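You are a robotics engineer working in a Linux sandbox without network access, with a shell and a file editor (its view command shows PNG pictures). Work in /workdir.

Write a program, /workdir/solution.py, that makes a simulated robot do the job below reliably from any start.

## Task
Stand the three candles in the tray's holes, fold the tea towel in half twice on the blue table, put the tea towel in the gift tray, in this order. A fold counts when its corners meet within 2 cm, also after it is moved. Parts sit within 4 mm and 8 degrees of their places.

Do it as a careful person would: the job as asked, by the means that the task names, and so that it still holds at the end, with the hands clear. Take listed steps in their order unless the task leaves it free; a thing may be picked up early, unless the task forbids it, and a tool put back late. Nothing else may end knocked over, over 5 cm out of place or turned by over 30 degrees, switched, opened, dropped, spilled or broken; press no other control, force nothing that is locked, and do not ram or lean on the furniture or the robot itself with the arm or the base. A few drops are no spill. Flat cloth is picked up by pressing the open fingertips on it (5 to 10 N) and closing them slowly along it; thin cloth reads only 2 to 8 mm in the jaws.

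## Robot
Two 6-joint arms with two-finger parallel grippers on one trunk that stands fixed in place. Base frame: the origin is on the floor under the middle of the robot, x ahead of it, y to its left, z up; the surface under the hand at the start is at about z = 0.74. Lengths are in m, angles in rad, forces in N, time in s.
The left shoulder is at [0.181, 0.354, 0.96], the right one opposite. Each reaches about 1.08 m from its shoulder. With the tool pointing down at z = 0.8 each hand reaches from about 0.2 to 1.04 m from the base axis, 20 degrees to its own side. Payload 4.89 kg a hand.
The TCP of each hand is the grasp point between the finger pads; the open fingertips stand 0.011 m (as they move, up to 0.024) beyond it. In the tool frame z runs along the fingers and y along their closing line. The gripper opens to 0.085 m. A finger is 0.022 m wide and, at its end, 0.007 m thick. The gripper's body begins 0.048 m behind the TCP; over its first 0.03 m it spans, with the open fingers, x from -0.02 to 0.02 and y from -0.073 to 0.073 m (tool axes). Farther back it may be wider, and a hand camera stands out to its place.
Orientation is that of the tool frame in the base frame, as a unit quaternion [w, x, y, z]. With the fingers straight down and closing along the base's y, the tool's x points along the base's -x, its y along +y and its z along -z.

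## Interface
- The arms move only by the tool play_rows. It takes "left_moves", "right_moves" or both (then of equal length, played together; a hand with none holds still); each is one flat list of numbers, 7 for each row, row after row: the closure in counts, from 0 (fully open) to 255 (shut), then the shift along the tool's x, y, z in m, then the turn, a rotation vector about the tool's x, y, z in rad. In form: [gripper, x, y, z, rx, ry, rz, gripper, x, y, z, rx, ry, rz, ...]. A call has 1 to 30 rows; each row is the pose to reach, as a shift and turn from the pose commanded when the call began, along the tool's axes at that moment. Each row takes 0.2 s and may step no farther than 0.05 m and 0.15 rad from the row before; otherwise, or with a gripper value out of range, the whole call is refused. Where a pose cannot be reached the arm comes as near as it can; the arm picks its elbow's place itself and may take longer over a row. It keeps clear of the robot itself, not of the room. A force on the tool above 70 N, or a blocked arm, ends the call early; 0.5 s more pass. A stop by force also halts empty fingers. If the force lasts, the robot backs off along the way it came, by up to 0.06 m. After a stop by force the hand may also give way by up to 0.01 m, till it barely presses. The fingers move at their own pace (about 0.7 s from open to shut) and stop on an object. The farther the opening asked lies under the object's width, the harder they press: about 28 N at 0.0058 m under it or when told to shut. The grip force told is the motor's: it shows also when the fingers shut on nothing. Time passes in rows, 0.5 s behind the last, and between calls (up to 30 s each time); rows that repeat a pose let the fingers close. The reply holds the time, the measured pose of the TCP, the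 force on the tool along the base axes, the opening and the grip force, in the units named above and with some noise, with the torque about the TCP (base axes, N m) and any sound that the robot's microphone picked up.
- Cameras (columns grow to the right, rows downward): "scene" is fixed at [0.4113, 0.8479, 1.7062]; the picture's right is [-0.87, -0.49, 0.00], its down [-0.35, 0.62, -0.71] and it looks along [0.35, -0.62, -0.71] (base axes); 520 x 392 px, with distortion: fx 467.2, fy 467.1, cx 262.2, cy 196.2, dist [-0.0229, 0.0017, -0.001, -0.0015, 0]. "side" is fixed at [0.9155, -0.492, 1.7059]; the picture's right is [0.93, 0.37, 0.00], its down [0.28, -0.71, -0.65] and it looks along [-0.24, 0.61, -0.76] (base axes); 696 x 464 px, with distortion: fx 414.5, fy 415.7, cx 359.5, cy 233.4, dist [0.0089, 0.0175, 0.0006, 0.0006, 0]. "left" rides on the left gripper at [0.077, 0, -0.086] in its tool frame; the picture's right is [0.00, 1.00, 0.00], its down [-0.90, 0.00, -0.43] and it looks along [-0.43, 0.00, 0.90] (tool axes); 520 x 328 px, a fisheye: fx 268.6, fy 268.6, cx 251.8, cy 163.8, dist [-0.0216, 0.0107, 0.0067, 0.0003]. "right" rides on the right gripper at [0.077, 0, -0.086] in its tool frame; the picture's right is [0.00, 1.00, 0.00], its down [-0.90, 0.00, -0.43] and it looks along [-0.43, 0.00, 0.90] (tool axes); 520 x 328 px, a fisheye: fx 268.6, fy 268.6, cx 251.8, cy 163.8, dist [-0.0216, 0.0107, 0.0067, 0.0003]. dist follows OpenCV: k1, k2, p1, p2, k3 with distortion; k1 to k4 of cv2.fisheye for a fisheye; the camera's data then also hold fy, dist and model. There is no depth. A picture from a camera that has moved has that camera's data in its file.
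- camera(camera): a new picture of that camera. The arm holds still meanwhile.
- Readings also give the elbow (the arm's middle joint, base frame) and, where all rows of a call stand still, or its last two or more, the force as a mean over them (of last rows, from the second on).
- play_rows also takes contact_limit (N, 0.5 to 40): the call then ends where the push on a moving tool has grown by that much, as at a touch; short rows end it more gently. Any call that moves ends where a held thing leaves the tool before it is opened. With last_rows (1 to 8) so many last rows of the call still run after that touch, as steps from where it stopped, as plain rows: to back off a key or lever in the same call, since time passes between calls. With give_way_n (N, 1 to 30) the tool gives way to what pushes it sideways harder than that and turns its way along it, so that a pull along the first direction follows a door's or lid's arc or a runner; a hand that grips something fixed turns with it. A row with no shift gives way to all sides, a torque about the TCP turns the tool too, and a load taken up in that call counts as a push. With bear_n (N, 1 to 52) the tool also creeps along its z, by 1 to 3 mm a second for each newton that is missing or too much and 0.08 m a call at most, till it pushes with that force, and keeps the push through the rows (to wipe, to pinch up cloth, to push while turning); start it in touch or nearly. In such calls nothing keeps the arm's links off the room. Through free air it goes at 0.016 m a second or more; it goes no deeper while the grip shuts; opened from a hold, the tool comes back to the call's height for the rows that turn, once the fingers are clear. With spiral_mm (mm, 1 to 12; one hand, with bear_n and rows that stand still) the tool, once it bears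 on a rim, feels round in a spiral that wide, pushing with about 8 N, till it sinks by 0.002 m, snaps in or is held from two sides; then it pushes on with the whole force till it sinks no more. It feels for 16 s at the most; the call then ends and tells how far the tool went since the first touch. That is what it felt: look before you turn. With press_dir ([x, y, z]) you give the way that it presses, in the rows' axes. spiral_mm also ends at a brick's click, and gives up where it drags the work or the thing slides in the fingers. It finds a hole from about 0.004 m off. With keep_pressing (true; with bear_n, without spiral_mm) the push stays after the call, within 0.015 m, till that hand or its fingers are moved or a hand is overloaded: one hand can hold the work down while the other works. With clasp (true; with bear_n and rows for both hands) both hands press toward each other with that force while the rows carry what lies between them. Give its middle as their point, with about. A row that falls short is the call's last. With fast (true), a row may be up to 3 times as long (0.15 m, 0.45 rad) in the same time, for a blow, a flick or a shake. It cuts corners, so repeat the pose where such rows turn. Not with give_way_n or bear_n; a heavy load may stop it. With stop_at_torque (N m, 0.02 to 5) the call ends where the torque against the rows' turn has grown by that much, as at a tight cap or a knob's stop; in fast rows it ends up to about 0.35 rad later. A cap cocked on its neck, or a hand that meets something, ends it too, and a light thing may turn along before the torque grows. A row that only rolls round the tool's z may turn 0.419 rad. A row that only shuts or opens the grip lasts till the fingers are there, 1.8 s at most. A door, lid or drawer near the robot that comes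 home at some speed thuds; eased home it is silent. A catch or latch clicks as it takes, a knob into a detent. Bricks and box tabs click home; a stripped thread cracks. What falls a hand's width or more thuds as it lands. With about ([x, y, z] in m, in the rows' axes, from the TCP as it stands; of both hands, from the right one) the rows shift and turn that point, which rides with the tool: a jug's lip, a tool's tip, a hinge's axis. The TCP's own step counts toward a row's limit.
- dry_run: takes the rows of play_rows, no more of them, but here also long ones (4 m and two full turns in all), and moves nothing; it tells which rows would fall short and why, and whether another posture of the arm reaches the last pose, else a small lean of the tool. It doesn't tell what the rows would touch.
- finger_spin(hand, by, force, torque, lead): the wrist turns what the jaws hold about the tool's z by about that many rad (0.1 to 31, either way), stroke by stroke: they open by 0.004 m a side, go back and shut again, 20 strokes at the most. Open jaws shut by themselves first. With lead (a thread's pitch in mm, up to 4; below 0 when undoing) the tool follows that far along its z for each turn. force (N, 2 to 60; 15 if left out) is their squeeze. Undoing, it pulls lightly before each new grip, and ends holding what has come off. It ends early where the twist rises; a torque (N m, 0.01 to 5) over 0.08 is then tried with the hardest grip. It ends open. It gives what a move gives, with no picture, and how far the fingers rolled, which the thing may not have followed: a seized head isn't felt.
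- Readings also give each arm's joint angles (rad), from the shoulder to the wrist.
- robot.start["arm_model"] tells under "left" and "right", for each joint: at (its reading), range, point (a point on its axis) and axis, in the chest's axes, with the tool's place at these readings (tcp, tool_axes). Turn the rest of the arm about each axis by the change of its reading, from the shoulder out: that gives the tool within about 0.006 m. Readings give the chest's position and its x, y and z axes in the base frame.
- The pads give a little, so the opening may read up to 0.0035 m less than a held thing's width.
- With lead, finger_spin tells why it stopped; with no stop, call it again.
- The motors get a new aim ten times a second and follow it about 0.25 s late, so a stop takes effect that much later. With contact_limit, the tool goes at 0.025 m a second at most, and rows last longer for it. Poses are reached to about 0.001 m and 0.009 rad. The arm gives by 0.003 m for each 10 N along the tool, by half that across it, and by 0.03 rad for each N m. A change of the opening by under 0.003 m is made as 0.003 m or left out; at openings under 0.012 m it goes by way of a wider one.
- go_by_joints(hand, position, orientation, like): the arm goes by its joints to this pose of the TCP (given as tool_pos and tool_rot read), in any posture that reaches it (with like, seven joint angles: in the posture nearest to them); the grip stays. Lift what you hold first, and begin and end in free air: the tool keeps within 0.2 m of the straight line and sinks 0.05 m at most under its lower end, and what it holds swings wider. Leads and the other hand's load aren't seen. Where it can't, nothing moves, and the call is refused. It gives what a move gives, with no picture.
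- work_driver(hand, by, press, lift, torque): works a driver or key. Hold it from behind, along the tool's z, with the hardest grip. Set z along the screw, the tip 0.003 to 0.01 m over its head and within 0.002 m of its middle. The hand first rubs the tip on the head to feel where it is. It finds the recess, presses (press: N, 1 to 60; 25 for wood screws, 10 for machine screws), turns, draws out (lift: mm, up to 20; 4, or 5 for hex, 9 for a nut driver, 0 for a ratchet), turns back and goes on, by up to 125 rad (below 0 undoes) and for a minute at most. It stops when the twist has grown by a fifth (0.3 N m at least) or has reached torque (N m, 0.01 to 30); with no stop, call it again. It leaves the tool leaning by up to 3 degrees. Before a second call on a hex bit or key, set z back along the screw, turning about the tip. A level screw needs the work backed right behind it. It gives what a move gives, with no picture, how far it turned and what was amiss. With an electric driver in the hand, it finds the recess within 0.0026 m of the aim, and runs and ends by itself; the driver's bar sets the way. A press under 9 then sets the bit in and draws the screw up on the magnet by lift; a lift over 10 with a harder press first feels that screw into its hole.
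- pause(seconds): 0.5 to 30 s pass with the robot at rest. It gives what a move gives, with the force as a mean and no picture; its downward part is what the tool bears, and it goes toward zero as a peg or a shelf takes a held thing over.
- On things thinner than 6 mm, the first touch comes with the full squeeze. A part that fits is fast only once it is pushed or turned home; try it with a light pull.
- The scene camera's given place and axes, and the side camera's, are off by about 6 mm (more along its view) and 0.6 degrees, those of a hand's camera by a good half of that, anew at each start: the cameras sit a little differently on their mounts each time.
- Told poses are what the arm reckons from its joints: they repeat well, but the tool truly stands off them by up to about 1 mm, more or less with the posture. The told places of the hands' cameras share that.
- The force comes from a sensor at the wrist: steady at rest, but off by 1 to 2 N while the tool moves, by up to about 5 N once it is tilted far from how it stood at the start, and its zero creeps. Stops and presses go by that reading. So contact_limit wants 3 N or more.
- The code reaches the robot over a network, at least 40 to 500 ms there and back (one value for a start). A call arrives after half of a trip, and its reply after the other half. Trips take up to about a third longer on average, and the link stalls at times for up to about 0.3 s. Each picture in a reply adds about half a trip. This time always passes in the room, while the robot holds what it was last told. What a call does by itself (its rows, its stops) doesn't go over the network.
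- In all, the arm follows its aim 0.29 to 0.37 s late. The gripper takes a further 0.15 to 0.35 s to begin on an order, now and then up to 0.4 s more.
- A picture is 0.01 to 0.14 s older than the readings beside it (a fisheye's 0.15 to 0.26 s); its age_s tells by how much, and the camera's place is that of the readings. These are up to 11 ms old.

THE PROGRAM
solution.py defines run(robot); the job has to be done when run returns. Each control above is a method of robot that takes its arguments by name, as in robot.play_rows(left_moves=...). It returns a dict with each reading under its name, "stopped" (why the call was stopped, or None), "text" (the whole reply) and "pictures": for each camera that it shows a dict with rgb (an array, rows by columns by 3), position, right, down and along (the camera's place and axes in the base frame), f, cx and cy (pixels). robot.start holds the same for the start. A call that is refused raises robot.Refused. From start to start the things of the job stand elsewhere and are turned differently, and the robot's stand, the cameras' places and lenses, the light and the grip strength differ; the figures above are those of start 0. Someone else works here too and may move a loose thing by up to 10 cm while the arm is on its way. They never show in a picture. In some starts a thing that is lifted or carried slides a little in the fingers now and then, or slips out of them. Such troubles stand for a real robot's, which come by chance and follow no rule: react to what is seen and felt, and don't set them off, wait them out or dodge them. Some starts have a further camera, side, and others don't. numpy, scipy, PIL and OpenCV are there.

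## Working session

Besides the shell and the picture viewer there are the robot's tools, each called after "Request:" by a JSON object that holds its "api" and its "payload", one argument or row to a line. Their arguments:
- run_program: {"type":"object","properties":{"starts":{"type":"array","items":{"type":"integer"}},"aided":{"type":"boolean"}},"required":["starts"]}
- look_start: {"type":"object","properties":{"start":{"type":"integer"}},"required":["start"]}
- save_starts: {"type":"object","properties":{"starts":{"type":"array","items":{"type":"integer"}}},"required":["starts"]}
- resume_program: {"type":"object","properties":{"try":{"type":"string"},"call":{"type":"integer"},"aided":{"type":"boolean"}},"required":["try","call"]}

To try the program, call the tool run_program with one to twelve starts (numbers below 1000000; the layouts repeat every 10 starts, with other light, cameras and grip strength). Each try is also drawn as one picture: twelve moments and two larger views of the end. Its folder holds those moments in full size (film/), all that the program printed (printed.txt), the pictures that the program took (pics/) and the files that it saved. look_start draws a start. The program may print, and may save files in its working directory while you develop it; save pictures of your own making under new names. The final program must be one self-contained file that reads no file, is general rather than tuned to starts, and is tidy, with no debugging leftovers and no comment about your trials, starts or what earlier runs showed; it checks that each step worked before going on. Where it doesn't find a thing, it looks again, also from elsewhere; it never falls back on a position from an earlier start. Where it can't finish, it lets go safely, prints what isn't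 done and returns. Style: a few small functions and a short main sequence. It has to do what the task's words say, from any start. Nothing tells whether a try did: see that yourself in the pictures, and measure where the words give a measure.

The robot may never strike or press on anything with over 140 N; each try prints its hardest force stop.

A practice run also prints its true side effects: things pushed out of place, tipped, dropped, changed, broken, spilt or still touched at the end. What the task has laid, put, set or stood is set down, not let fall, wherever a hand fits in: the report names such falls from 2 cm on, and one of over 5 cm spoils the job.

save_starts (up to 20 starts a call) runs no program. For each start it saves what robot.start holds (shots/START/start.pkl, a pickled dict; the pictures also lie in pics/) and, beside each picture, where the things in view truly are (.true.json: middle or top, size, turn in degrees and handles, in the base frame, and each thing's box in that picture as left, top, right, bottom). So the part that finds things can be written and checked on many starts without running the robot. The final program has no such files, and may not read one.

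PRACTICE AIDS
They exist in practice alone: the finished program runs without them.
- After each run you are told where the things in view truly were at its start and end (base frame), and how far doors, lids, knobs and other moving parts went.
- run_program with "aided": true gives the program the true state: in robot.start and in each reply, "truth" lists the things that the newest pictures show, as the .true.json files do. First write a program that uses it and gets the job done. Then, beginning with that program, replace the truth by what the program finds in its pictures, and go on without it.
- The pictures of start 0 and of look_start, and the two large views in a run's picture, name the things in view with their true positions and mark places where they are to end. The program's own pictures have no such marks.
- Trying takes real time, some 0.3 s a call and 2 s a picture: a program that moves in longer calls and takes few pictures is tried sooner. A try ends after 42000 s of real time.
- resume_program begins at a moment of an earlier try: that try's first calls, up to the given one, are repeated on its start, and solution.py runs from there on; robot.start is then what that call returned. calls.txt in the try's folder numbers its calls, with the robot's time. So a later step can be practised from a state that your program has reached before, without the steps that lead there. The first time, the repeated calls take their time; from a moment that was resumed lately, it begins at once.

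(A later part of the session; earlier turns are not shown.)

```bash
cd /workdir && cat src/scene.py src/candles.py
```

```text
CANDLE_RADIUS, CANDLE_HEIGHT = 0.022, 0.071
TRAY_FLOOR, INSERT_TOP, TRAY_RIM = TABLE_Z + 0.005, TABLE_Z + 0.025, TABLE_Z + 0.04
HOLE_RADIUS, HOLE_PITCH = 0.023, 0.074


class Frame:
    """Plane coordinates: v runs along `deep`, and u to the left of it."""

    def __init__(self, origin, deep):
        self.origin, self.deep, self.left = np.array(origin, float), unit(deep), across(unit(deep))
        self.yaw = heading(deep)

    def at(self, u, v):
        return self.origin + np.multiply.outer(u, self.left) + np.multiply.outer(v, self.deep)

    def uv(self, xy):
        return (np.asarray(xy)[..., :2] - self.origin) @ np.array([self.left, self.deep]).T

    def grid(self, u_range, v_range, step):
        return self.at(*np.meshgrid(np.arange(*u_range, step), np.arange(*v_range, step)))


def disc(radius):
    """A round kernel with this radius in pixels."""
    size = 2 * int(round(radius)) + 1
    return cv2.getStructuringElement(cv2.MORPH_ELLIPSE, (size, size))


def opened(mask, radius):
    return cv2.morphologyEx(mask.astype(np.uint8), cv2.MORPH_OPEN, disc(radius)) > 0


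def closed(mask, radius):
    return cv2.morphologyEx(mask.astype(np.uint8), cv2.MORPH_CLOSE, disc(radius)) > 0


def largest(mask):
    labels, count = ndimage.label(mask)
    return labels == 1 + np.bincount(labels.ravel(), minlength=2)[1:].argmax()


def bounding_box(points):
    """Middle, direction of the long side, length and width of the smallest rectangle round these points."""
    corners = cv2.boxPoints(cv2.minAreaRect(np.float32(points))).astype(float)
    short, long = sorted((corners[1] - corners[0], corners[2] - corners[1]), key=np.linalg.norm)
    return corners.mean(axis=0), unit(long + 1e-9), np.linalg.norm(long), np.linalg.norm(short)


def table_points(views):
    """The places in the table's plane that show the blue top."""
    grid = Frame((0, 0), (1, 0)).grid((-1.6, 1.6), (-0.6, 1.6), 0.005)
    blue = np.max([view.sample(view.blue(), at_height(grid, TABLE_Z)) for view in views], axis=0)
    return grid[largest(opened(blue > 0.5, 3))]


def find_table(views):
    """A frame at the middle of the table's near edge, or None."""
    points = table_points(views)
    if len(points) < 8000:
        return None
    middle, lengthwise, length, depth = bounding_box(points)
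    deep = across(lengthwise) * np.sign(across(lengthwise) @ middle)
    table = Frame(middle - deep * depth / 2, deep)
    table.length, table.depth = length, depth
    return table


def table_grid(table, step, margin=0.0):
    return table.grid((-table.length / 2 + margin, table.length / 2 - margin), (margin, table.depth - margin), step)


def find_tray(view, table):
    """A frame at the middle hole of the insert, with the open part of the tray towards -v; or None."""
    grid = table_grid(table, 0.002)
    pink = opened(view.sample(view.pink(), at_height(grid, INSERT_TOP)) > 0.6, 2)
    insert = largest(closed(pink, 8)) & pink
    if insert.sum() < 1200:
        return None
    middle, row, length, width = bounding_box(grid[insert])
    if not (0.2 < length < 0.26 and 0.055 < width < 0.13):
        return None
    sides = [Frame(middle, sign * across(row)) for sign in (1, -1)]
    wood = view.excess("g", "b")
    return max(sides, key=lambda tray: view.sample(wood, at_height(tray.grid((-0.08, 0.08), (-0.12, -0.07), 0.01),
                                                                   TRAY_FLOOR)).mean())


def in_tray(tray, xy, margin=0.0):
    u, v = np.moveaxis(tray.uv(xy), -1, 0)
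    return (np.abs(u) < 0.118 + margin) & (v < 0.046 + margin) & (v > -0.334 - margin)


def tray_in_place(view, tray):
    """Whether the insert's front edge shows where it was, from end to end."""
    def pinkness(v, outside):
        return view.sample(view.pink(), at_height(tray.at(np.linspace(-0.102, 0.102, 30), v), INSERT_TOP), outside)

    view.dev = np.sort(pinkness(-0.031, 1))[1], np.sort(pinkness(-0.06, 0))[-2]  # dev
    return np.sum(pinkness(-0.031, 1) < 0.4) < 2 and np.sum(pinkness(-0.06, 0) > 0.6) < 2


def lid_surround(view):
    """An image that is low on the candles' gold lids and high on the table."""
    return -np.clip(view.excess("r", "b"), -0.15, 0.15) / 0.3


def is_lid(view, middle, z):
    """Whether an even gold disc shows here."""
    lid = at_height(middle + np.vstack([circle(0.006), circle(0.012), circle(0.017)]), z)
    red, yellow = (view.sample(view.excess(*pair), lid) for pair in ("rg", "gb"))
    return np.mean((np.abs(red - 0.055) < 0.07) & (yellow > 0) & (yellow < 0.42)) > 0.85 and np.mean(yellow > 0.07) > 0.3


def find_candles(view, table, tray):
    """The candles that stand on the table, clearest first."""
    step, top = 0.002, TABLE_Z + CANDLE_HEIGHT
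    grid = table.grid((-table.length / 2, table.length / 2), (-0.02, table.depth - 0.12), step)
    surround, blue = lid_surround(view), view.blue()
    radii = np.hypot(*np.mgrid[-14:15, -14:15]) * step
    inner, outer = (np.abs(radii - CANDLE_RADIUS - d) < 0.0015 for d in (-0.003, 0.003))
    rim = cv2.filter2D(view.sample(surround, at_height(grid, top)), -1, outer / outer.sum() - inner / inner.sum())
    peaks = (rim == ndimage.maximum_filter(rim, 31)) & (rim > 0.3) & ~in_tray(tray, grid, 0.01)
    candles = []
    for spot in grid[peaks][np.argsort(-rim[peaks])]:
        middle, _ = fit_disc(view, surround, spot, CANDLE_RADIUS - 0.001, top, 0.004)
        beside = view.sample(blue, at_height(middle + circle(0.031), top)) > 0.5
        if is_lid(view, middle, top) and (beside & np.roll(beside, len(beside) // 2)).mean() > 0.06:
            candles.append(middle)
    return candles


def find_fallen(view, table, tray):
    """The likeliest candle that lies on its side: how like one it is, its middle and the way to its foot; or None."""
    grid = table_grid(table, 0.003, 0.012)
    amber, blue = view.amber() * view.clear, view.blue()
    glass = opened(view.sample(amber, at_height(grid, TABLE_Z + 1.6 * CANDLE_RADIUS)) > 0.5, 1)
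    pale = np.clip(1 - np.abs(view.excess("r", "b")) / 0.2, 0, 1) * (1 - blue) * view.clear
    labels, count = ndimage.label(glass)
    fits = []
    for index in np.argsort(-np.bincount(labels.ravel())[1:])[:4] + 1:
        spot = grid[labels == index].mean(axis=0)
        z = (TRAY_FLOOR if in_tray(tray, spot) else TABLE_Z) + CANDLE_RADIUS

        def likeness(shifts):
            """shifts: x, y and a hundredth of the foot's direction."""
            foot = towards(100 * shifts[:, 2] + turn).T[:, None]
            middle = (spot + shifts[:, :2])[:, None] + offset * foot

            def band(image, lengthwise, sideways, lift):
                a, b = (np.ravel(values)[:, None] for values in np.meshgrid(lengthwise, sideways))
                points = at_height(middle + a * foot + b * foot[..., ::-1] * [-1, 1], z + lift)
                return view.sample(image, points).mean(axis=1)

            top, whole = ([-0.012, -0.004, 0.004, 0.012], 0.018), np.linspace(-0.028, 0.028, 6)
            return (band(amber, [0.019, 0.025, 0.031], *top) + band(pale, [-0.008, 0, 0.008], *top)
                    + 0.5 * (band(amber, [-0.021], *top) - band(amber, [-0.032], *top))
                    + band(blue, whole, [-0.026, 0.026], 0) - band(blue, whole, [-0.018, 0.018], 0)
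                    + 0.5 * (band(blue, [-0.04, 0.04], *top) - band(blue, [-0.032, 0.032], *top)))

        offset = -0.025
        for turn in np.arange(0, 2 * np.pi, 0.6):
            shift, score = best_shift(likeness, 3, 0.008, 7)
            foot = towards(100 * shift[2] + turn)
            fits.append((score, spot + shift[:2] + offset * foot, foot))
    return max(fits, key=lambda fit: fit[0], default=None)


def held_lid_height(view, pose):
    """How high the lid of the candle between the fingers is, from where its far rim shows."""
    heights = pose[2] + np.arange(-0.02, 0.03, 0.001)
    rim = pose[:2] + CANDLE_RADIUS * towards(pose[3])
    gold = view.sample(view.excess("g", "b"), np.column_stack([np.tile(rim, (len(heights), 1)), heights]))
    return heights[np.cumsum(np.sign(gold - 0.09)).argmax()]


CANDLE_GRIP = CANDLE_HEIGHT - 0.012  # the grasp point above the candle's foot
CLEAR_Z = TABLE_Z + 0.14  # empty fingers pass over everything at this height
VIEWPOINTS = [(0, 0), (0.12, 0.08), (-0.12, -0.08), (0.08, -0.1)]  # shifts of a survey: to the left, and outwards


class Scene:
    """What is known of the table and the things on it."""

    def __init__(self, table, tray):
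        self.table, self.tray = table, tray
        self.candles, self.seated, self.clutter = [], [], np.zeros((0, 2))

    def room(self, points, ignoring):
        """How far these points are from the things on the table, but for the one at `ignoring`."""
        others = self.clutter[(np.linalg.norm(self.clutter - ignoring, axis=1) > 0.075)
                              & ~in_tray(self.tray, self.clutter, 0.04)]
        return spatial.KDTree(np.vstack([others, *self.seated, (9, 9)])).query(points)[0]


def reach_pose(hand, xy, z, most=0.6):
    """The pose at this point with the least tilt that the arm reaches; None if there is none."""
    for lean in np.arange(0, most + 0.01, 0.05):
        pose = pose_at((*xy, z), bearing(hand, xy), lean)
        if spare_reach(hand, pose) > 0.012:
            return pose
    return None


def nearer_hand(xy):
    return min(HANDS, key=lambda hand: np.linalg.norm(xy - arm_base(hand)[:2]))


def raised(pose, z):
    return np.array([*pose[:2], z, *pose[3:]])


def rest_pose(hand):
    """Out of the other arm's way, in front of the hand's own shoulder."""
    xy = arm_base(hand)[:2] + 0.5 * towards(0.1 * SIDE[hand])
    return pose_at((*xy, TABLE_Z + 0.3), bearing(hand, xy))


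def route(arms, hand, goal):
    """The way of an empty hand to a pose: up first, and down last."""
    here = arms.aim[hand]
    return [within_reach(hand, raised(pose, CLEAR_Z)) for pose in (here, goal) if pose[2] < CLEAR_Z - 0.01] + [goal]


def arm_gap(hand, place, other_place):
    """How far the other hand is from this hand's arm when that reaches to place, seen from above."""
    return np.linalg.norm(np.linspace(arm_base(hand)[:2], place[:2]) - other_place[:2], axis=1).min()


def go(arms, goals, opening=JAW_SPAN):
    """Takes empty hands to their poses. A hand that is in the other one's way goes first, or aside."""
    goals = dict(goals)
    for hand in list(goals):
        other = OTHER[hand]
        crowded = min(arm_gap(hand, goals[hand], arms.aim[other]), arm_gap(other, arms.aim[other], goals[hand])) < 0.4
        if crowded and (other in goals or arms.jaws[other] > 0):
            arms.move({other: route(arms, other, goals.get(other, rest_pose(other)))})
            break
    arms.move({hand: route(arms, hand, goal) for hand, goal in goals.items()}, jaws=dict.fromkeys(goals, opening))


def survey(arms, middle, yaw, attempt=0, distance=0.6):
    """One view of each half of the table; from other places with each attempt."""
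    left, out = VIEWPOINTS[attempt % len(VIEWPOINTS)]
    frame = Frame(middle, towards(yaw))
    poses = {hand: view_pose(hand, at_height(frame.at(left + 0.27 * SIDE[hand], out), TABLE_Z), distance, yaw, 0.3)
             for hand in HANDS}
    go(arms, {hand: rest_pose(hand) if pose is None else pose for hand, pose in poses.items()})
    return [arms.look(hand) for hand in poses]


def note_things(scene, views):
    """Updates the standing candles and the covered places of the table from these views."""
    scene.candles = []
    for view in views:
        for candle in find_candles(view, scene.table, scene.tray):
            if (np.linalg.norm(candle - view.position[:2]) < 0.65 and any(reach_pose(hand, candle, CLEAR_Z) is not None for hand in HANDS)
                    and all(np.linalg.norm(candle - known) > 0.035 for known in scene.candles)):
                scene.candles.append(candle)
    grid = table_grid(scene.table, 0.005, 0.015)
    blue = np.max([view.sample(view.blue(), at_height(grid, TABLE_Z)) for view in views], axis=0)
    scene.clutter = grid[opened(blue < 0.4, 2)]


def find_scene(arms):
    """Finds the table, the tray and the candles; None if they aren't to be seen."""
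    start = [View(picture) for picture in arms.robot.start["pictures"].values()]
    middle = np.median(table_points(start), axis=0)
    for attempt in range(len(VIEWPOINTS)):
        views = survey(arms, middle - 0.12 * unit(middle), heading(middle), attempt)
        table = find_table(views)
        trays = [tray for view in views if table and (tray := find_tray(view, table))]
        if trays:
            scene = Scene(table, trays[-1])
            note_things(scene, views)
            return scene
    return None


def free_spot(scene, candle, hands, reach, room, edge=0.08):
    """A place for this candle on the table, with room round it and within reach of these hands."""
    grid = table_grid(scene.table, 0.01, edge).reshape(-1, 2)
    grid = grid[~in_tray(scene.tray, grid, room)]
    far = np.max([np.linalg.norm(grid - arm_base(hand)[:2], axis=1) for hand in hands], axis=0)
    cost = (8 * np.maximum(far - reach, 0) + 10 * (far > reach + 0.115) + 0.5 * np.linalg.norm(grid - candle, axis=1)
            - 25 * np.minimum(scene.room(grid, candle), room))
    return grid[cost.argmin()]


def carry_way(scene, hand, start, end):
    """The way of a candle's foot from start to end: round what lies between or, failing that, over it."""
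    ways = []
    for detour in np.arange(-0.24, 0.25, 0.03):
        share = np.linspace(0, 1, int((np.linalg.norm(end - start) + 2 * abs(detour)) / 0.035) + 2)[:, None]
        way = start + share * (end - start) + detour * np.sin(np.pi * share) * across(unit(end - start))
        height = np.where(in_tray(scene.tray, way, 0.065), TRAY_RIM + 0.022, TABLE_Z + 0.022)
        height[1:-1][scene.room(way[1:-1], start) < 0.05] = TABLE_Z + 0.11
        height = np.maximum(height, ndimage.maximum_filter1d(height, 3) - 0.02)
        depth, far = scene.table.uv(way)[:, 1], np.linalg.norm(way - arm_base(hand)[:2], axis=1)
        astray = depth.min() < min(0.06, depth[0], depth[-1]) or far.max() > max(0.88, far[0], far[-1])
        ways.append((np.sum(height - TABLE_Z) + 9 * astray * abs(detour) / 0.03, np.column_stack([way, height])))
    return min(ways, key=lambda entry: entry[0])[1]


def holds_candle(arms, hand):
    return 0.036 < arms.width(hand) < 0.05


def look_at(arms, hand, target, distance, yaw=None, slant=0.3, offset=0.3):
    """A view of the target from this near, or from as near as the arm gets."""
    poses = (view_pose(hand, target, distance + more, yaw, slant, offset) for more in (0, 0.1, 0.2, 0.4))
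    go(arms, {hand: next((pose for pose in poses if pose is not None), rest_pose(hand))})
    return arms.look(hand)


def sight_candle(arms, scene, hand, spot):
    """Looks closely for a standing candle near this spot and returns its exact place, or None."""
    for _ in range(3):
        view = look_at(arms, hand, at_height(spot, TABLE_Z + CANDLE_HEIGHT), 0.23)
        seen = [candle for candle in find_candles(view, scene.table, scene.tray) if np.linalg.norm(candle - spot) < 0.15]
        nearest = min(seen, key=lambda candle: np.linalg.norm(candle - spot), default=None)
        if nearest is None or np.linalg.norm(nearest - spot) < 0.03:
            return nearest
        spot = nearest
    return None


def grasp_candle(arms, hand, pose, opening=0.068):
    go(arms, {hand: raised(pose, pose[2] + 0.04)}, opening)
    if not arms.move({hand: [pose]}, contact_limit=5):
        arms.grip({hand: 0.03})
    arms.log(f"grasp {pose}", hand)  # dev
    return holds_candle(arms, hand)


def carry_candle(arms, scene, hand, start, end, floor):
    """Takes the candle at start and brings it over end. Returns whether the hand still holds it."""
    poses = [reach_pose(hand, xy, z) for xy in (start, end) for z in (TABLE_Z + CANDLE_GRIP, CLEAR_Z)]
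    if any(pose is None for pose in poses):
        return False
    tilt = max(pose[4] for pose in poses)
    feet = [(*start, TABLE_Z), *carry_way(scene, hand, start, end), (*end, floor + 0.02)]
    way = [pose_at((x, y, z + CANDLE_GRIP), bearing(hand, (x, y)), tilt) for x, y, z in feet]
    if grasp_candle(arms, hand, way[0]):
        arms.move({hand: way[1:]})
    arms.log(f"carried to {end} top {max(f[2] for f in feet):.3f}", hand)  # dev
    return holds_candle(arms, hand)


def let_go(arms, hand):
    arms.grip({hand: max(0.056, arms.jaws[hand])})
    arms.move({hand: [raised(arms.aim[hand], max(CLEAR_Z, arms.aim[hand][2]))]})


def lower(arms, hand, z, force=6):
    """Lowers the hand towards this height till what it holds touches."""
    arms.move({hand: [raised(arms.aim[hand], z - 0.004)]}, contact_limit=force)
    arms.log("lowered " + arms.text()[:40], hand)  # dev


def seat_candle(arms, hand):
    """Lowers the held candle into the hole under it, feeling for the hole if it meets the rim."""
    def on_rim():
        return (arms.pose(hand)[2] > TRAY_FLOOR + CANDLE_GRIP + 0.005
                and held_lid_height(arms.look(hand), arms.pose(hand)) > TRAY_FLOOR + CANDLE_HEIGHT + 0.006)

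    lower(arms, hand, TRAY_FLOOR + CANDLE_GRIP)
    if not on_rim():
        return
    lower(arms, hand, TRAY_FLOOR + CANDLE_GRIP, force=12)
    if on_rim():
        down = axes(arms.aim[hand]).T @ [0, 0, -1]
        arms.play({hand: [(arms.aim[hand], arms.jaws[hand])] * 2}, bear_n=8, spiral_mm=5, press_dir=list(map(float, down)))
        arms.log("spiral " + arms.text(), hand)  # dev


def sight_holes(arms, scene):
    """Looks closely at the insert; returns the places of its empty holes, or None if it isn't seen."""
    for distance in (0.26, 0.26, 0.45, 0.26):
        view = look_at(arms, "right", at_height(scene.tray.origin, INSERT_TOP), distance, scene.tray.yaw, 0.2, 0.25)
        expected, tray = scene.tray.origin, find_tray(view, scene.table)
        scene.tray = tray or scene.tray
        if tray and distance < 0.3 and np.linalg.norm(tray.origin - expected) < 0.04:
            shade = np.log(view.rgb[..., 0] + 10)
            fits = [fit_disc(view, shade, tray.at(k * HOLE_PITCH, 0.003), HOLE_RADIUS, INSERT_TOP) for k in (-1, 0, 1)]
            scene.seated = [tray.at(k * HOLE_PITCH, 0) for k, (_, clarity) in zip((-1, 0, 1), fits) if clarity <= 0.35]
            arms.log(f"holes {fits}")  # dev
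            return [hole for hole, clarity in fits if clarity > 0.35]
    return None


def relay_candle(arms, scene, spot):
    """The left hand brings a candle to where the right one reaches it; returns that place, or None."""
    spot = sight_candle(arms, scene, "left", spot)
    if spot is None:
        return None
    relay = free_spot(scene, spot, HANDS, 0.9, 0.07)
    scene.clutter = scene.clutter[np.linalg.norm(scene.clutter - spot, axis=1) > 0.05]
    held = carry_candle(arms, scene, "left", spot, relay, TABLE_Z)
    if held:
        lower(arms, "left", TABLE_Z + CANDLE_GRIP)
    let_go(arms, "left")
    return relay if held else None


def fetch_candle(arms, scene, spot, hole):
    """Stands the candle near this spot in the hole. Returns whether all went as meant."""
    if reach_pose("right", spot, CLEAR_Z, most=0.5) is None:
        spot = relay_candle(arms, scene, spot)
    if spot is None or (spot := sight_candle(arms, scene, "right", spot)) is None:
        return False
    placed = carry_candle(arms, scene, "right", spot, hole, INSERT_TOP)
    scene.clutter = scene.clutter[np.linalg.norm(scene.clutter - spot, axis=1) > 0.05]
    if placed and tray_in_place(arms.look("right"), scene.tray):
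        seat_candle(arms, "right")
    elif placed:
        arms.log("TRAY MOVED")  # dev
        back = pose_at((*spot, TABLE_Z + CANDLE_GRIP + 0.02), bearing("right", spot), arms.aim["right"][4])
        arms.move({"right": [raised(arms.aim["right"], CLEAR_Z + 0.03), raised(back, CLEAR_Z + 0.03), back]})
        lower(arms, "right", TABLE_Z + CANDLE_GRIP)
        placed = False
    let_go(arms, "right")
    return placed


def lying_grip(middle, foot, floor):
    """The grip across a lying candle that leans most towards its foot: that lean, the hand and the pose."""
    place = (*(middle - 0.015 * foot), floor + CANDLE_RADIUS + 0.01)
    for sign in (1, -1):
        for lean in np.arange(0.5, -0.61, -0.05):
            for hand in reversed(HANDS):
                pose = pose_at(place, near_bearing(hand, place, heading(sign * foot)), sign * lean)
                if min(spare_reach(hand, pose), spare_reach(hand, raised(pose, CLEAR_Z))) > 0.012:
                    return min(lean, sign), hand, pose
    return None


def stand_up_candle(arms, scene, views):
    """Stands a fallen candle up again or, if no hand can lean enough for that, lays it where one can."""
    hints = [hint for view in views if (hint := find_fallen(view, scene.table, scene.tray))]
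    if not hints:
        return
    middle = max(hints, key=lambda hint: hint[0])[1]
    floor = TRAY_FLOOR if in_tray(scene.tray, middle) else TABLE_Z
    view = look_at(arms, nearer_hand(middle), at_height(middle, floor), 0.3, slant=0.05, offset=0.2)
    fallen = find_fallen(view, scene.table, scene.tray)
    arms.log(f"fallen {fallen} {fallen and lying_grip(*fallen[1:], floor)}")  # dev
    if not fallen or fallen[0] < 2.2 or not (grip := lying_grip(*fallen[1:], floor)):
        return
    lean, hand, start = grip
    spot = free_spot(scene, middle, [hand], 0.78, 0.15, edge=0.18)
    yaw = bearing(hand, spot) + np.copysign(np.pi / 2, start[3] - bearing(hand, start))
    end = (pose_at((*spot, TABLE_Z + 0.052), yaw, lean - np.pi / 2) if lean > 0.19
           else pose_at((*spot, TABLE_Z + 0.032), yaw, start[4]))
    if grasp_candle(arms, hand, start, 0.058):
        arms.move({hand: [raised(start, CLEAR_Z), raised(end, CLEAR_Z + 0.02), raised(end, end[2] + 0.025)]})
        lower(arms, hand, end[2] - 0.01)
    let_go(arms, hand)


def place_candles(arms, scene):
    """Returns whether all three holes have their candles."""
    for attempt in range(14):
        holes = sight_holes(arms, scene)
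        if not holes:
            return holes is not None
        if not scene.candles:
            views = survey(arms, scene.table.at(0.03, 0.22), scene.table.yaw, attempt)
            note_things(scene, views)
            arms.log(f"candles {scene.candles}")  # dev
            if not scene.candles:
                stand_up_candle(arms, scene, views)
                continue
        scene.candles.sort(key=lambda candle: -np.linalg.norm(candle - arm_base("right")[:2]))
        if not fetch_candle(arms, scene, scene.candles.pop(), holes[0]):
            scene.candles = []
    return False
```

```bash
cd /workdir && cat src/towelsee.py src/towel.py exp.py
```

```text
TOWEL_LENGTH, TOWEL_WIDTH = 0.5, 0.35
STRIPES = (0.021, 0.038)  # from the short edges


class Corner:
    """A corner of the towel, with the directions in which its long and its short edge leave it."""

    def __init__(self, place, long, short, likeness=0.0):
        self.place, self.long, self.short, self.likeness = place, long, short, likeness
        self.inward = unit(long + short)


class Cloth:
    """The towel as it shows from above, put together from the nearest of the views at each place."""

    STEP = 0.002

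    def __init__(self, scene, views, z=TABLE_Z + 0.002):
        self.table, self.grid = scene.table, table_grid(scene.table, self.STEP, 0.012)
        points = at_height(self.grid, z)
        nearness = np.array([view.sample(view.clear, points) / np.sum((points - view.position) ** 2, axis=-1)
                             for view in views])
        best = nearness.argmax(axis=0)
        self.seen = nearness.max(axis=0) > 0.5
        self.rgb = np.choose(best[..., None], [view.sample(view.rgb, points) for view in views])  # dev
        warmth, red = (np.choose(best, [view.sample(view.excess(*pair), points) for view in views]) for pair in ("rb", "rg"))
        bare = np.median(warmth[self.seen & (warmth < -0.08)])
        covered = self.seen & (warmth > 0.4 * bare) & ~in_tray(scene.tray, self.grid, 0.025)
        self.mask = ndimage.binary_fill_holes(largest(opened(covered, 1)))
        self.points = self.grid[self.mask]
        self.rim = self.grid[self.mask & ~ndimage.binary_erosion(self.mask)]
        self.red = np.clip((red - np.median(red[self.mask])) / 0.14, 0, 1)
        self.area = len(self.points) * self.STEP ** 2

    def at(self, image, xy):
        """The values of one of this map's images at these places."""
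        u, v = np.moveaxis(self.table.uv(xy) - self.table.uv(self.grid[0, 0]), -1, 0) / self.STEP
        return ndimage.map_coordinates(np.float32(image), [v, u], order=1)

    def corner_likeness(self, place, long, short):
        """From 0 to 1: how well the outline and the stripes fit a corner that lies flat (arrays of places)."""
        def mean(image, a, b):
            a, b = (np.ravel(values)[:, None] for values in np.meshgrid(a, b))
            return self.at(image, place[:, None] + a * long + b * short).mean(axis=1)

        along, stripes = np.linspace(0.005, 0.055, 6), np.array(STRIPES)
        edges = [mean(self.mask, *inner) - mean(self.mask, *outer)
                 for inner, outer in (((0.004, along), (-0.004, along)), ((along, 0.004), (along, -0.004)))]
        print_ = mean(self.red, stripes, along) - mean(self.red, [0.01, stripes.mean(), 0.049], along)
        return (edges[0] + edges[1] + 2 * print_) / 4

    def corners(self, least=0.7):
        """The corners that lie flat and free, clearest first."""
        cover = self.at(cv2.blur(np.float32(self.mask), (15, 15)), self.rim)
        tips = self.rim[cover < 0.42]
        found = []
        for angle in np.radians(np.arange(0, 360, 6)):
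            for hand in (1, -1):
                long, short = towards(angle), hand * across(towards(angle))
                places = tips - 0.001 * (long + short)
                found += [Corner(place, long, short, likeness)
                          for place, likeness in zip(places, self.corner_likeness(places, long, short)) if likeness > least]
        corners = []
        for corner in sorted(found, key=lambda corner: -corner.likeness):
            if all(np.linalg.norm(corner.place - other.place) > 0.03 for other in corners):
                corners.append(corner)
        return corners

    def tips(self):
        """The places where the outline juts out, taken as corners: the sharper and more striped, the likelier."""
        kernel = np.float32(disc(0.04 / self.STEP))
        cover = self.at(cv2.filter2D(np.float32(self.mask), -1, kernel / kernel.sum()), self.rim)
        stripes = self.grid[self.mask & (cv2.morphologyEx(np.float32(self.red), cv2.MORPH_TOPHAT, disc(3)) > 0.4)]
        tips = []
        for share, place in sorted(zip(cover, self.rim), key=lambda entry: entry[0]):
            if share < 0.44 and all(np.linalg.norm(place - tip.place) > 0.05 for tip in tips):
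                inward = unit(self.points[np.linalg.norm(self.points - place, axis=1) < 0.05].mean(axis=0) - place + 1e-9)
                striped = min(np.sum(np.linalg.norm(stripes - place, axis=1) < 0.05) / 40, 1)
                tips.append(Corner(place, unit(inward + across(inward)), unit(inward - across(inward)),
                                   0.35 * min((0.5 - share) / 0.25, 1) + 0.25 * striped))
        return tips

    def handles(self):
        """The corners, and the tips that may be corners."""
        corners = self.corners()
        return corners + [tip for tip in self.tips() if all(np.linalg.norm(tip.place - corner.place) > 0.03 for corner in corners)]


FINGER = 0.0245  # the shut fingertips beyond the grasp point
CLOTH_Z = TABLE_Z + 0.001
DIAGONAL = np.hypot(TOWEL_LENGTH, TOWEL_WIDTH)
RUN_UP = 0.1  # how much farther than its length the cloth is drawn while it is laid
V = dict(opening=0.04, inset=0.03, fast=False, shake=False, sweep=0.035)  # dev


def tip_pose(xy, height, yaw, tilt=0.0, roll=0.0):
    """The pose that has the lowest edge of the shut fingertips this high above the cloth on the table."""
    pose = pose_at((*xy, CLOTH_Z + height + 0.011 * abs(np.sin(tilt)) + 0.008 * abs(np.sin(roll))), yaw, tilt, roll)
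    pose[:3] -= FINGER * axes(pose)[:, 2]
    return pose


def fingertips(pose):
    return (pose[:3] + FINGER * axes(pose)[:, 2])[:2]


def reach_tip(hand, xy, height=0.0, yaw=None, tilting=1, rolling=1):
    """The pose with the fingertips at this point that leans outwards no more than the arm's reach needs."""
    yaw = bearing(hand, xy) if yaw is None else yaw
    tilt, roll = towards(bearing(hand, xy) - yaw) * [tilting, rolling]
    poses = [tip_pose(xy, height, yaw, lean * tilt, lean * roll) for lean in np.arange(0, 0.6 + min(7 * height, 0.7), 0.05)]
    return next((pose for pose in poses if spare_reach(hand, pose) > 0.01), within_reach(hand, poses[-1]))


def reach_margin(hand, xy, height=0.0):
    """Roughly how much farther out the fingertips could go at this height above the table."""
    radius = np.linalg.norm(xy - arm_base(hand)[:2], axis=-1)
    return np.minimum(np.interp(height, [0, 0.1, 0.35, 0.62], [1.04, 1.09, 1.09, 1.0]) - radius, radius - 0.36)


def free_margin(scene, xy):
    """How far these points are from the tray's side of the table and from the things at the back."""
    beside = scene.tray.uv(xy)[..., 0] * np.sign(scene.tray.uv(scene.table.origin)[0]) - 0.158
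    return np.minimum(beside, scene.fixtures.query(xy)[0] - 0.03)


def edge_margin(scene, xy):
    u, v = np.moveaxis(scene.table.uv(xy), -1, 0)
    return np.minimum(scene.table.length / 2 - np.abs(u), np.minimum(v, scene.table.depth - v)) - 0.012


class Lane(Frame):
    """Where hanging cloth is laid down: it will cover v from -length to 0. holds: the u of each hand."""

    def __init__(self, scene, origin, deep, length, holds, score=0.0):
        super().__init__(origin, deep)
        self.length, self.holds, self.score = length, holds, score
        start = self.at(np.array(list(holds.values())), np.full(len(holds), -length - RUN_UP))
        self.over_edge = np.all(scene.table.uv(start)[:, 1] < -0.025)

    def way(self):
        """Place (v) and height of the fingertips. The lower edge is swept back by the table's edge or by its top."""
        start, length = -self.length - RUN_UP, self.length
        sweep = (start, 0.5 * length) if self.over_edge else (0.03 - length, length - 0.035)
        return [(start, length + 0.025), sweep, (-0.06, 0.03), (0, 0.002)]

    def pose(self, hand, v, height, yaw):
        return reach_tip(hand, self.at(self.holds[hand], v), height, yaw)


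def find_lane(scene, length, width, holds, then=(), yaw=None, ahead=None):
    """The best lane for cloth of this size. then: (hand, u, v) that is to be well within reach afterwards;
    yaw: the direction that needs no turning of the cloth; ahead: the direction that it is to have, roughly."""
    middles, turns = table_grid(scene.table, 0.02).reshape(-1, 2), scene.table.yaw + np.radians(np.arange(0, 360, 7.5))
    origin, deep = np.repeat(middles, len(turns), axis=0), np.tile(towards(turns).T, (len(middles), 1))
    left, sides = deep[:, ::-1] * [-1, 1], np.linspace(-width / 2, width / 2, 4)
    laid = np.array([origin + u * left + v * deep for u in sides for v in np.linspace(-length, 0.02, 5)])
    hung = np.array([origin + u * left - (length + RUN_UP) * deep for u in sides])
    room = np.min([*free_margin(scene, laid), *edge_margin(scene, laid), *(free_margin(scene, hung) + 0.03)], axis=0)
    over_edge = scene.table.uv(hung)[..., 1].max(axis=0) < -0.025
    off_table = edge_margin(scene, hung).min(axis=0) < 0
    bonus = 0.3 * over_edge - 0.1 * off_table if len(holds) == 2 else -0.3 * off_table
    scores = []
    for sign in (1, -1):
        stops = [(hand, u, v, height, 0) for hand, u in holds.items() for v, height in ((-length - RUN_UP, length), (0, 0))]
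        reach = np.min([reach_margin(hand, origin + sign * u * left + v * deep, height) - more
                        for hand, u, v, height, more in stops + [(*stop, 0, 0.08) for stop in then]], axis=0)
        crossed = np.maximum(0.7 - sign * left[:, 1], 0) if len(holds) == 2 else 0
        crossed = crossed if ahead is None else np.maximum(0.6 - deep @ ahead, 0)
        turned = 0 if yaw is None else np.abs(left @ towards(yaw))
        scores.append(2 * np.minimum(room, 0.04) + np.minimum(reach, 0.1) + 20 * np.minimum(np.minimum(room, reach), 0)
                      + bonus - crossed - 0.03 * turned)
        scene.dev = getattr(scene, "dev", [])[-1:] + [(room, reach)]  # dev
    mirrored, best = np.unravel_index(np.argmax(scores), np.shape(scores))
    lane = Lane(scene, origin[best], deep[best], length, {hand: -u if mirrored else u for hand, u in holds.items()}, np.max(scores))
    lane.info = f"{scene.table.uv(origin[best])} {np.degrees(wrap(heading(deep[best]) - scene.table.yaw)):.0f} room {room[best]:.3f} reach {scene.dev[mirrored][1][best]:.3f} edge {lane.over_edge}"  # dev
    return lane


def pinch(arms, poses, opening=0.04, press=0.0015):
    """Presses the open fingertips on the cloth under these poses and shuts them along it."""
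    go(arms, {hand: raised(pose, pose[2] + 0.025) for hand, pose in poses.items()}, opening)
    for hand, pose in poses.items():
        arms.move({hand: [raised(pose, pose[2] - 0.008)]}, contact_limit=4)
    arms.move({hand: [raised(arms.aim[hand], arms.aim[hand][2] - press)] for hand in poses})
    arms.grip(dict.fromkeys(poses, 0.0), rows=2)
    arms.log(f"pinched {opening}", *poses)  # dev


def corner_grip(hand, corner):
    """The pose that pinches this corner along its middle line, the cloth on the side of the other hand."""
    xy = corner.place + V["inset"] * corner.inward
    turn = np.clip(wrap(heading(corner.inward) + SIDE[hand] * np.pi / 2 - bearing(hand, xy)), -2.6, 2.6)
    for share in (1, 0.75, 0.5, 0.25, 0):
        askew = wrap(turn, np.pi) * (1 - share)
        pose = reach_tip(hand, xy, 0, bearing(hand, xy) + np.clip(turn - askew, -2.6, 2.6), rolling=0)
        if np.linalg.norm(fingertips(pose) - xy) < 0.001:
            return pose
    return reach_tip(hand, xy)


def lift(arms, places, height, yaws):
    """Raises the held cloth till it hangs, and takes each hand over its place."""
    ways = {}
    for hand, there in places.items():
        start = arms.aim[hand]
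        here = fingertips(start)
        ways[hand] = [within_reach(hand, raised(start, start[2] + 0.03))] + [
            reach_tip(hand, here + share * (there - here), rise * height, start[3] + share * (yaws[hand] - start[3]))
            for share, rise in ((0.1, 0.5), (0.4, 1), (0.7, 1), (1, 1))]
    arms.move(ways, cloth=True)
    arms.log("lifted", *places)  # dev


def hand_gap(arms):
    return fingertips(arms.pose("left")) - fingertips(arms.pose("right"))


def stretch(arms, most):
    """Moves the hands apart till the cloth between them is taut. Returns their distance then, or None."""
    shift = np.r_[unit(hand_gap(arms)) * (most - np.linalg.norm(hand_gap(arms))) / 2, 0, 0, 0, 0]
    taut = arms.move({hand: [within_reach(hand, arms.aim[hand] + SIDE[hand] * shift)] for hand in HANDS}, cloth=True, contact_limit=3)
    arms.log(f"taut {np.linalg.norm(hand_gap(arms)):.3f} {bool(taut)}", *HANDS)  # dev
    return np.linalg.norm(hand_gap(arms)) if taut else None


def shake(arms, hands, direction):
    """Shakes the hanging cloth so that its folds fall out."""
    swing = np.r_[0.05 * direction, 0.03, 0, 0, 0]
    arms.move({hand: [within_reach(hand, arms.aim[hand] + k * swing) for k in (1, -1, 1, -1, 1, -1, 0, 0, 0, 0)]
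               for hand in hands}, speed=0.7, cloth=True, fast=True)


def lay(arms, lane, yaws):
    """Lays the hanging cloth down, drawing it along so that its lower edge trails."""
    ways = {hand: [lane.pose(hand, v, height, yaws[hand]) for v, height in lane.way()] for hand in lane.holds}
    if V["fast"]:
        arms.move({hand: way[:1 + lane.over_edge] for hand, way in ways.items()}, speed=0.2, cloth=True)
        arms.move({hand: way[1 + lane.over_edge:-1] for hand, way in ways.items()}, speed=0.6, cloth=True, fast=True)
        ways = {hand: way[-1:] for hand, way in ways.items()}
    arms.move(ways, speed=0.2, cloth=True)
    arms.log("laid", *ways)  # dev


def release(arms, outwards, opening=0.04):
    """Opens the fingers and draws each hand off outwards, which strokes the pinched fold flat."""
    arms.grip(dict.fromkeys(outwards, opening))
    arms.move({hand: [within_reach(hand, arms.aim[hand] + np.r_[V["sweep"] * way, rise, 0, 0, 0]) for rise in (0.002, 0.06)]
               for hand, way in outwards.items()}, speed=0.12)


def see_towel(arms, scene, attempt=0):
    """The cloth as both hands see it from above the free part of the table."""
    middle = scene.table.at(0.15, 0.2)
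    return Cloth(scene, survey(arms, middle, (scene.table.yaw + heading(middle)) / 2, attempt, 0.56))


def pinchable(scene, hand, corner):
    xy = corner.place + 0.03 * corner.inward
    return reach_margin(hand, xy) > 0 and edge_margin(scene, xy) > 0.01 and free_margin(scene, xy) > -0.02


def best_pair(scene, handles, last):
    """The two handles likeliest to be the ends of a long edge, one for each hand; or None. last: those held before."""
    def merit(pair):
        length = np.linalg.norm(pair[0].place - pair[1].place)
        again = sum(any(np.linalg.norm(corner.place - place) < 0.07 for place in last) for corner in pair)
        return (pair[0].likeness + pair[1].likeness + 0.7 * np.exp(-((length - TOWEL_LENGTH) / 0.06) ** 2)
                + 2 * min(length, 0.45) - 0.15 * again ** 3)

    pairs = [(left, right) for left in handles if pinchable(scene, "left", left)
             for right in handles if pinchable(scene, "right", right)
             if min(arm_gap("left", left.place, right.place), arm_gap("right", right.place, left.place)) > 0.28
             and left.place[1] > right.place[1] - 0.05]
    return max(pairs, key=merit, default=None)


def report(arms, tag, frame=None):
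    t = arms.thing("tea towel")
    c = np.array(t[0]["own_corners"])
    if frame is not None:
        c[:, :2] = frame.uv(c); c[:, 2] -= CLOTH_Z
    arms.log(f"== {tag}: {np.round(c * 1000).astype(int).tolist()} open {t[0]['lies_open']} top {t[0]['top_z']}")
    return np.array(t[0]["own_corners"]), t[0]["lies_open"]


def see(arms, scene, tag, frame=None):
    arms.tag = tag
    cloth = see_towel(arms, scene)
    if not arms.thing("tea towel"):
        side_look(arms, "x")
    cloth.true, cloth.open = report(arms, tag, frame)
    arms.tag = ""
    return cloth


def side_look(arms, tag, frame=None):
    arms.truth = arms.robot.camera(camera="scene").get("truth") or arms.truth
    arms.calls += 1
    if arms.thing("tea towel"):
        report(arms, tag, frame)


def trail(arms, scene, hand):
    """Lays the cloth that hangs from one hand out in a line. Returns where its held end is."""
    lane = find_lane(scene, DIAGONAL - 0.04, 0.16, {hand: 0}, [(OTHER[hand], 0, -0.55)], ahead=np.array([0, SIDE[hand]]))
    arms.log(f"trail {hand} {lane.info}")
    yaws = {hand: near_bearing(hand, lane.origin, lane.yaw - SIDE[hand] * np.pi / 2)}
    go(arms, {OTHER[hand]: rest_pose(OTHER[hand])})
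    lift(arms, {hand: lane.at(0, -lane.length - RUN_UP)}, lane.length + 0.025, yaws)
    side_look(arms, "hung", lane)
    if V["shake"]:
        shake(arms, [hand], lane.deep)
        side_look(arms, "shaken", lane)
    lay(arms, lane, yaws)
    release(arms, {hand: lane.deep})
    return lane, [lane.origin]


def spread_lane(scene, gap):
    length = 0.3 if gap > 0.5 else 0.33 if gap > 0.37 else 0.47
    return find_lane(scene, length, gap + 0.05, {hand: SIDE[hand] * (gap - 0.008) / 2 for hand in HANDS},
                     [(hand, SIDE[hand] * min(gap, 0.45) / 2, -length) for hand in HANDS])


def side_yaws(lane):
    return dict.fromkeys(HANDS, heading(-across(lane.left * np.sign(lane.holds["left"]))))


def spread(arms, scene):
    lane = spread_lane(scene, 0.45)
    gap = np.linalg.norm(hand_gap(arms)) - 0.015
    lift(arms, {hand: lane.at(np.sign(u) * gap / 2, -0.22) for hand, u in lane.holds.items()}, 0.38, side_yaws(lane))
    gap = stretch(arms, DIAGONAL)
    if gap is None:
        arms.move({hand: [reach_tip(hand, lane.at(u, -0.15), 0.01, arms.aim[hand][3])] for hand, u in lane.holds.items()}, cloth=True, speed=0.2)
        release(arms, dict.fromkeys(HANDS, lane.deep))
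        return lane, []
    lane = spread_lane(scene, gap)
    arms.log(f"spread {lane.info}")
    yaws = side_yaws(lane)
    arms.move({hand: [lane.pose(hand, -lane.length + 0.05, lane.length + 0.07, yaws[hand])] for hand in HANDS}, cloth=True)
    side_look(arms, "hung", lane)
    if V["shake"]:
        shake(arms, HANDS, lane.deep)
        side_look(arms, "shaken", lane)
    lay(arms, lane, yaws)
    release(arms, {hand: unit(lane.deep + np.sign(u) * lane.left) for hand, u in lane.holds.items()})
    return lane, [lane.at(u, 0) for u in lane.holds.values()]


def unfold(arms, scene, rng):
    last, lane = [], None
    for n in range(8):
        cloth = see(arms, scene, f"s{n}", lane)
        handles = cloth.handles()
        arms.log("neat " + str([round(float(max([k.likeness for k in handles if np.linalg.norm(k.place - c[:2]) < 0.015], default=0)), 2) for c in cloth.true]) + f" area {cloth.area / 0.175:.2f}")
        if cloth.open > 0.9 or n == 7 or n > 4 and cloth.open > 0.8:
            return lane, cloth
        opening, inset = [(0.04, 0.03), (0.04, 0.03), (0.04, 0.018), (0.06, 0.04)][rng.integers(4)]
        V.update(opening=opening, inset=inset, fast=bool(rng.integers(2)), shake=bool(rng.integers(2)), sweep=(0.035, 0.035, 0.0)[rng.integers(3)])
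        pair = best_pair(scene, handles, last)
        if pair is None:
            hand = max(HANDS, key=lambda h: find_lane(scene, DIAGONAL - 0.04, 0.16, {h: 0}, [(OTHER[h], 0, -0.55)], ahead=np.array([0, SIDE[h]])).score)
            hand, corner = max(((h, k) for h in HANDS for k in handles if pinchable(scene, h, k)), key=lambda e: e[1].likeness + (e[0] == hand))
            chosen = {hand: corner}
        else:
            chosen = dict(zip(HANDS, pair))
        arms.log(f"variant {V}")
        arms.log("chosen " + " ".join(f"{h[0]}{np.linalg.norm(cloth.true[:, :2] - k.place, axis=1).argmin()}:{k.likeness:.2f}/{1000 * np.linalg.norm(cloth.true[:, :2] - k.place, axis=1).min():.0f}" for h, k in chosen.items()))
        pinch(arms, {h: corner_grip(h, k) for h, k in chosen.items()}, V["opening"])
        lane, last = trail(arms, scene, hand) if pair is None else spread(arms, scene)


def crease_yaw(hand, xy, crease):
    return near_bearing(hand, xy, heading(crease), np.pi)


def turned(yaw, crease):
    return yaw + wrap(heading(crease) - yaw, np.pi)


def folds(arms, scene, lane, cloth, rng):
    V.update(fast=False, sweep=0.02, open2=(0.045, 0.07)[rng.integers(2)], press2=0.002)
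    arms.log(f"variant {V}")
    mid, along, length, width = bounding_box(cloth.points)
    along = along * np.sign(along[1]); deep = across(along)
    arms.log(f"box {length:.3f} {width:.3f}")
    corners = cloth.corners(0.8)
    if corners:
        side = np.sign((corners[0].place - mid) @ deep)
        mid = mid + side * (width - TOWEL_WIDTH) / 2 * deep
    poses = {}
    for h in HANDS:
        line = cloth.points[np.abs((cloth.points - mid) @ deep) < 0.02]
        xy = mid + SIDE[h] * along * (np.max(SIDE[h] * (line - mid) @ along) - 0.016)
        poses[h] = reach_tip(h, xy, 0, crease_yaw(h, xy, along), rolling=0)
    pinch(arms, poses, 0.05)
    L = TOWEL_WIDTH / 2 - 0.02
    gap = np.linalg.norm(hand_gap(arms))
    lane = find_lane(scene, L, 0.5, {"left": gap / 2 - 0.003, "right": 0.003 - gap / 2}, [("right", 0, -0.06), ("left", 0.235, 0), ("right", -0.235, 0)], heading(deep))
    arms.log(f"fold1 {lane.info}")
    yaws = {h: turned(poses[h][3], lane.left) for h in HANDS}
    lift(arms, {h: lane.at(u, -L + 0.03) for h, u in lane.holds.items()}, L + 0.06, yaws)
    gap = stretch(arms, 0.5) or gap
    lane.holds = {h: np.sign(u) * (gap - 0.005) / 2 for h, u in lane.holds.items()}
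    side_look(arms, "hung1", lane)
    if rng.integers(2):
        shake(arms, HANDS, lane.deep)
        side_look(arms, "shaken1", lane)
    lay(arms, lane, yaws)
    release(arms, dict.fromkeys(HANDS, lane.deep), 0.02)
    cloth = see(arms, scene, "fold1", lane)
    # second fold: up by the middle of the strip
    mid, along, length, width = bounding_box(cloth.points)
    arms.log(f"box {length:.3f} {width:.3f}")
    hand = "right" if reach_margin("right", mid) > 0.1 else "left"
    pose = reach_tip(hand, mid, 0, crease_yaw(hand, mid, across(along)), rolling=0)
    pinch(arms, {hand: pose}, V["open2"], V["press2"])
    L = TOWEL_LENGTH / 2 - V["open2"] / 2 + 0.012
    lane = find_lane(scene, L, 0.22, {hand: 0}, [("right", 0, 0)], heading(along))
    arms.log(f"fold2 {lane.info}")
    yaws = {hand: turned(pose[3], lane.left)}
    lift(arms, {hand: lane.at(0, -L - RUN_UP)}, L + 0.04, yaws)
    side_look(arms, "hung2", lane)
    lay(arms, lane, yaws)
    release(arms, {hand: lane.deep}, 0.02)
    cloth = see(arms, scene, "fold2", lane)
    # into the tray by the crease
    uv = lane.uv(cloth.points)
    u = np.median(uv[:, 0]); v = uv[np.abs(uv[:, 0] - u) < 0.015, 1].max()
    xy = lane.at(u, v - 0.02)
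    pose = reach_tip("right", xy, 0, crease_yaw("right", xy, lane.left), rolling=0)
    pinch(arms, {"right": pose}, 0.055, V["press2"])
    L = TOWEL_LENGTH / 2 - 0.02
    tray = Frame(scene.tray.at(0, -0.075), scene.tray.deep)
    yaw = turned(pose[3], tray.left)
    if abs(yaw - bearing("right", tray.origin)) > 2.4:
        yaw -= np.pi * np.sign(yaw - bearing("right", tray.origin))
    way = [(xy, 0.03, pose[3]), (xy, L + 0.08, pose[3]), (tray.at(0, -0.29), L + 0.08, yaw), (tray.at(0, -0.29), L + 0.015, yaw)]
    arms.move({"right": [reach_tip("right", *w) for w in way]}, 0.15, cloth=True)
    side_look(arms, "hung3", tray)
    arms.move({"right": [reach_tip("right", tray.at(0, v), h, yaw) for v, h in ((-0.2, L - 0.05), (-0.04, 0.06), (0, 0.012))]}, 0.12, cloth=True)
    V["sweep"] = 0
    release(arms, {"right": tray.deep}, 0.02)
    arms.tag = "tray"
    look_at(arms, "right", at_height(scene.tray.at(0, -0.17), TABLE_Z), 0.45, scene.tray.yaw, 0.1, 0.2)
    report(arms, "tray", tray)


def run(robot):
    arms = Arms(robot)
    rng = np.random.default_rng(int(abs(robot.start["pictures"]["scene"]["position"][0]) * 1e4))
    scene = find_scene(arms)
    back = scene.clutter[scene.table.uv(scene.clutter)[:, 1] > 0.53]
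    done = place_candles(arms, scene)
    arms.log(f"CANDLES {done}")
    scene.fixtures = spatial.KDTree(np.vstack([back, (9, 9)]))
    pickle.dump(dict(table=vars(scene.table), tray=vars(scene.tray), back=back), open("scene.pkl", "wb"))
    lane, cloth = unfold(arms, scene, rng)
    if cloth.open > 0.75:
        folds(arms, scene, lane, cloth, rng)
```

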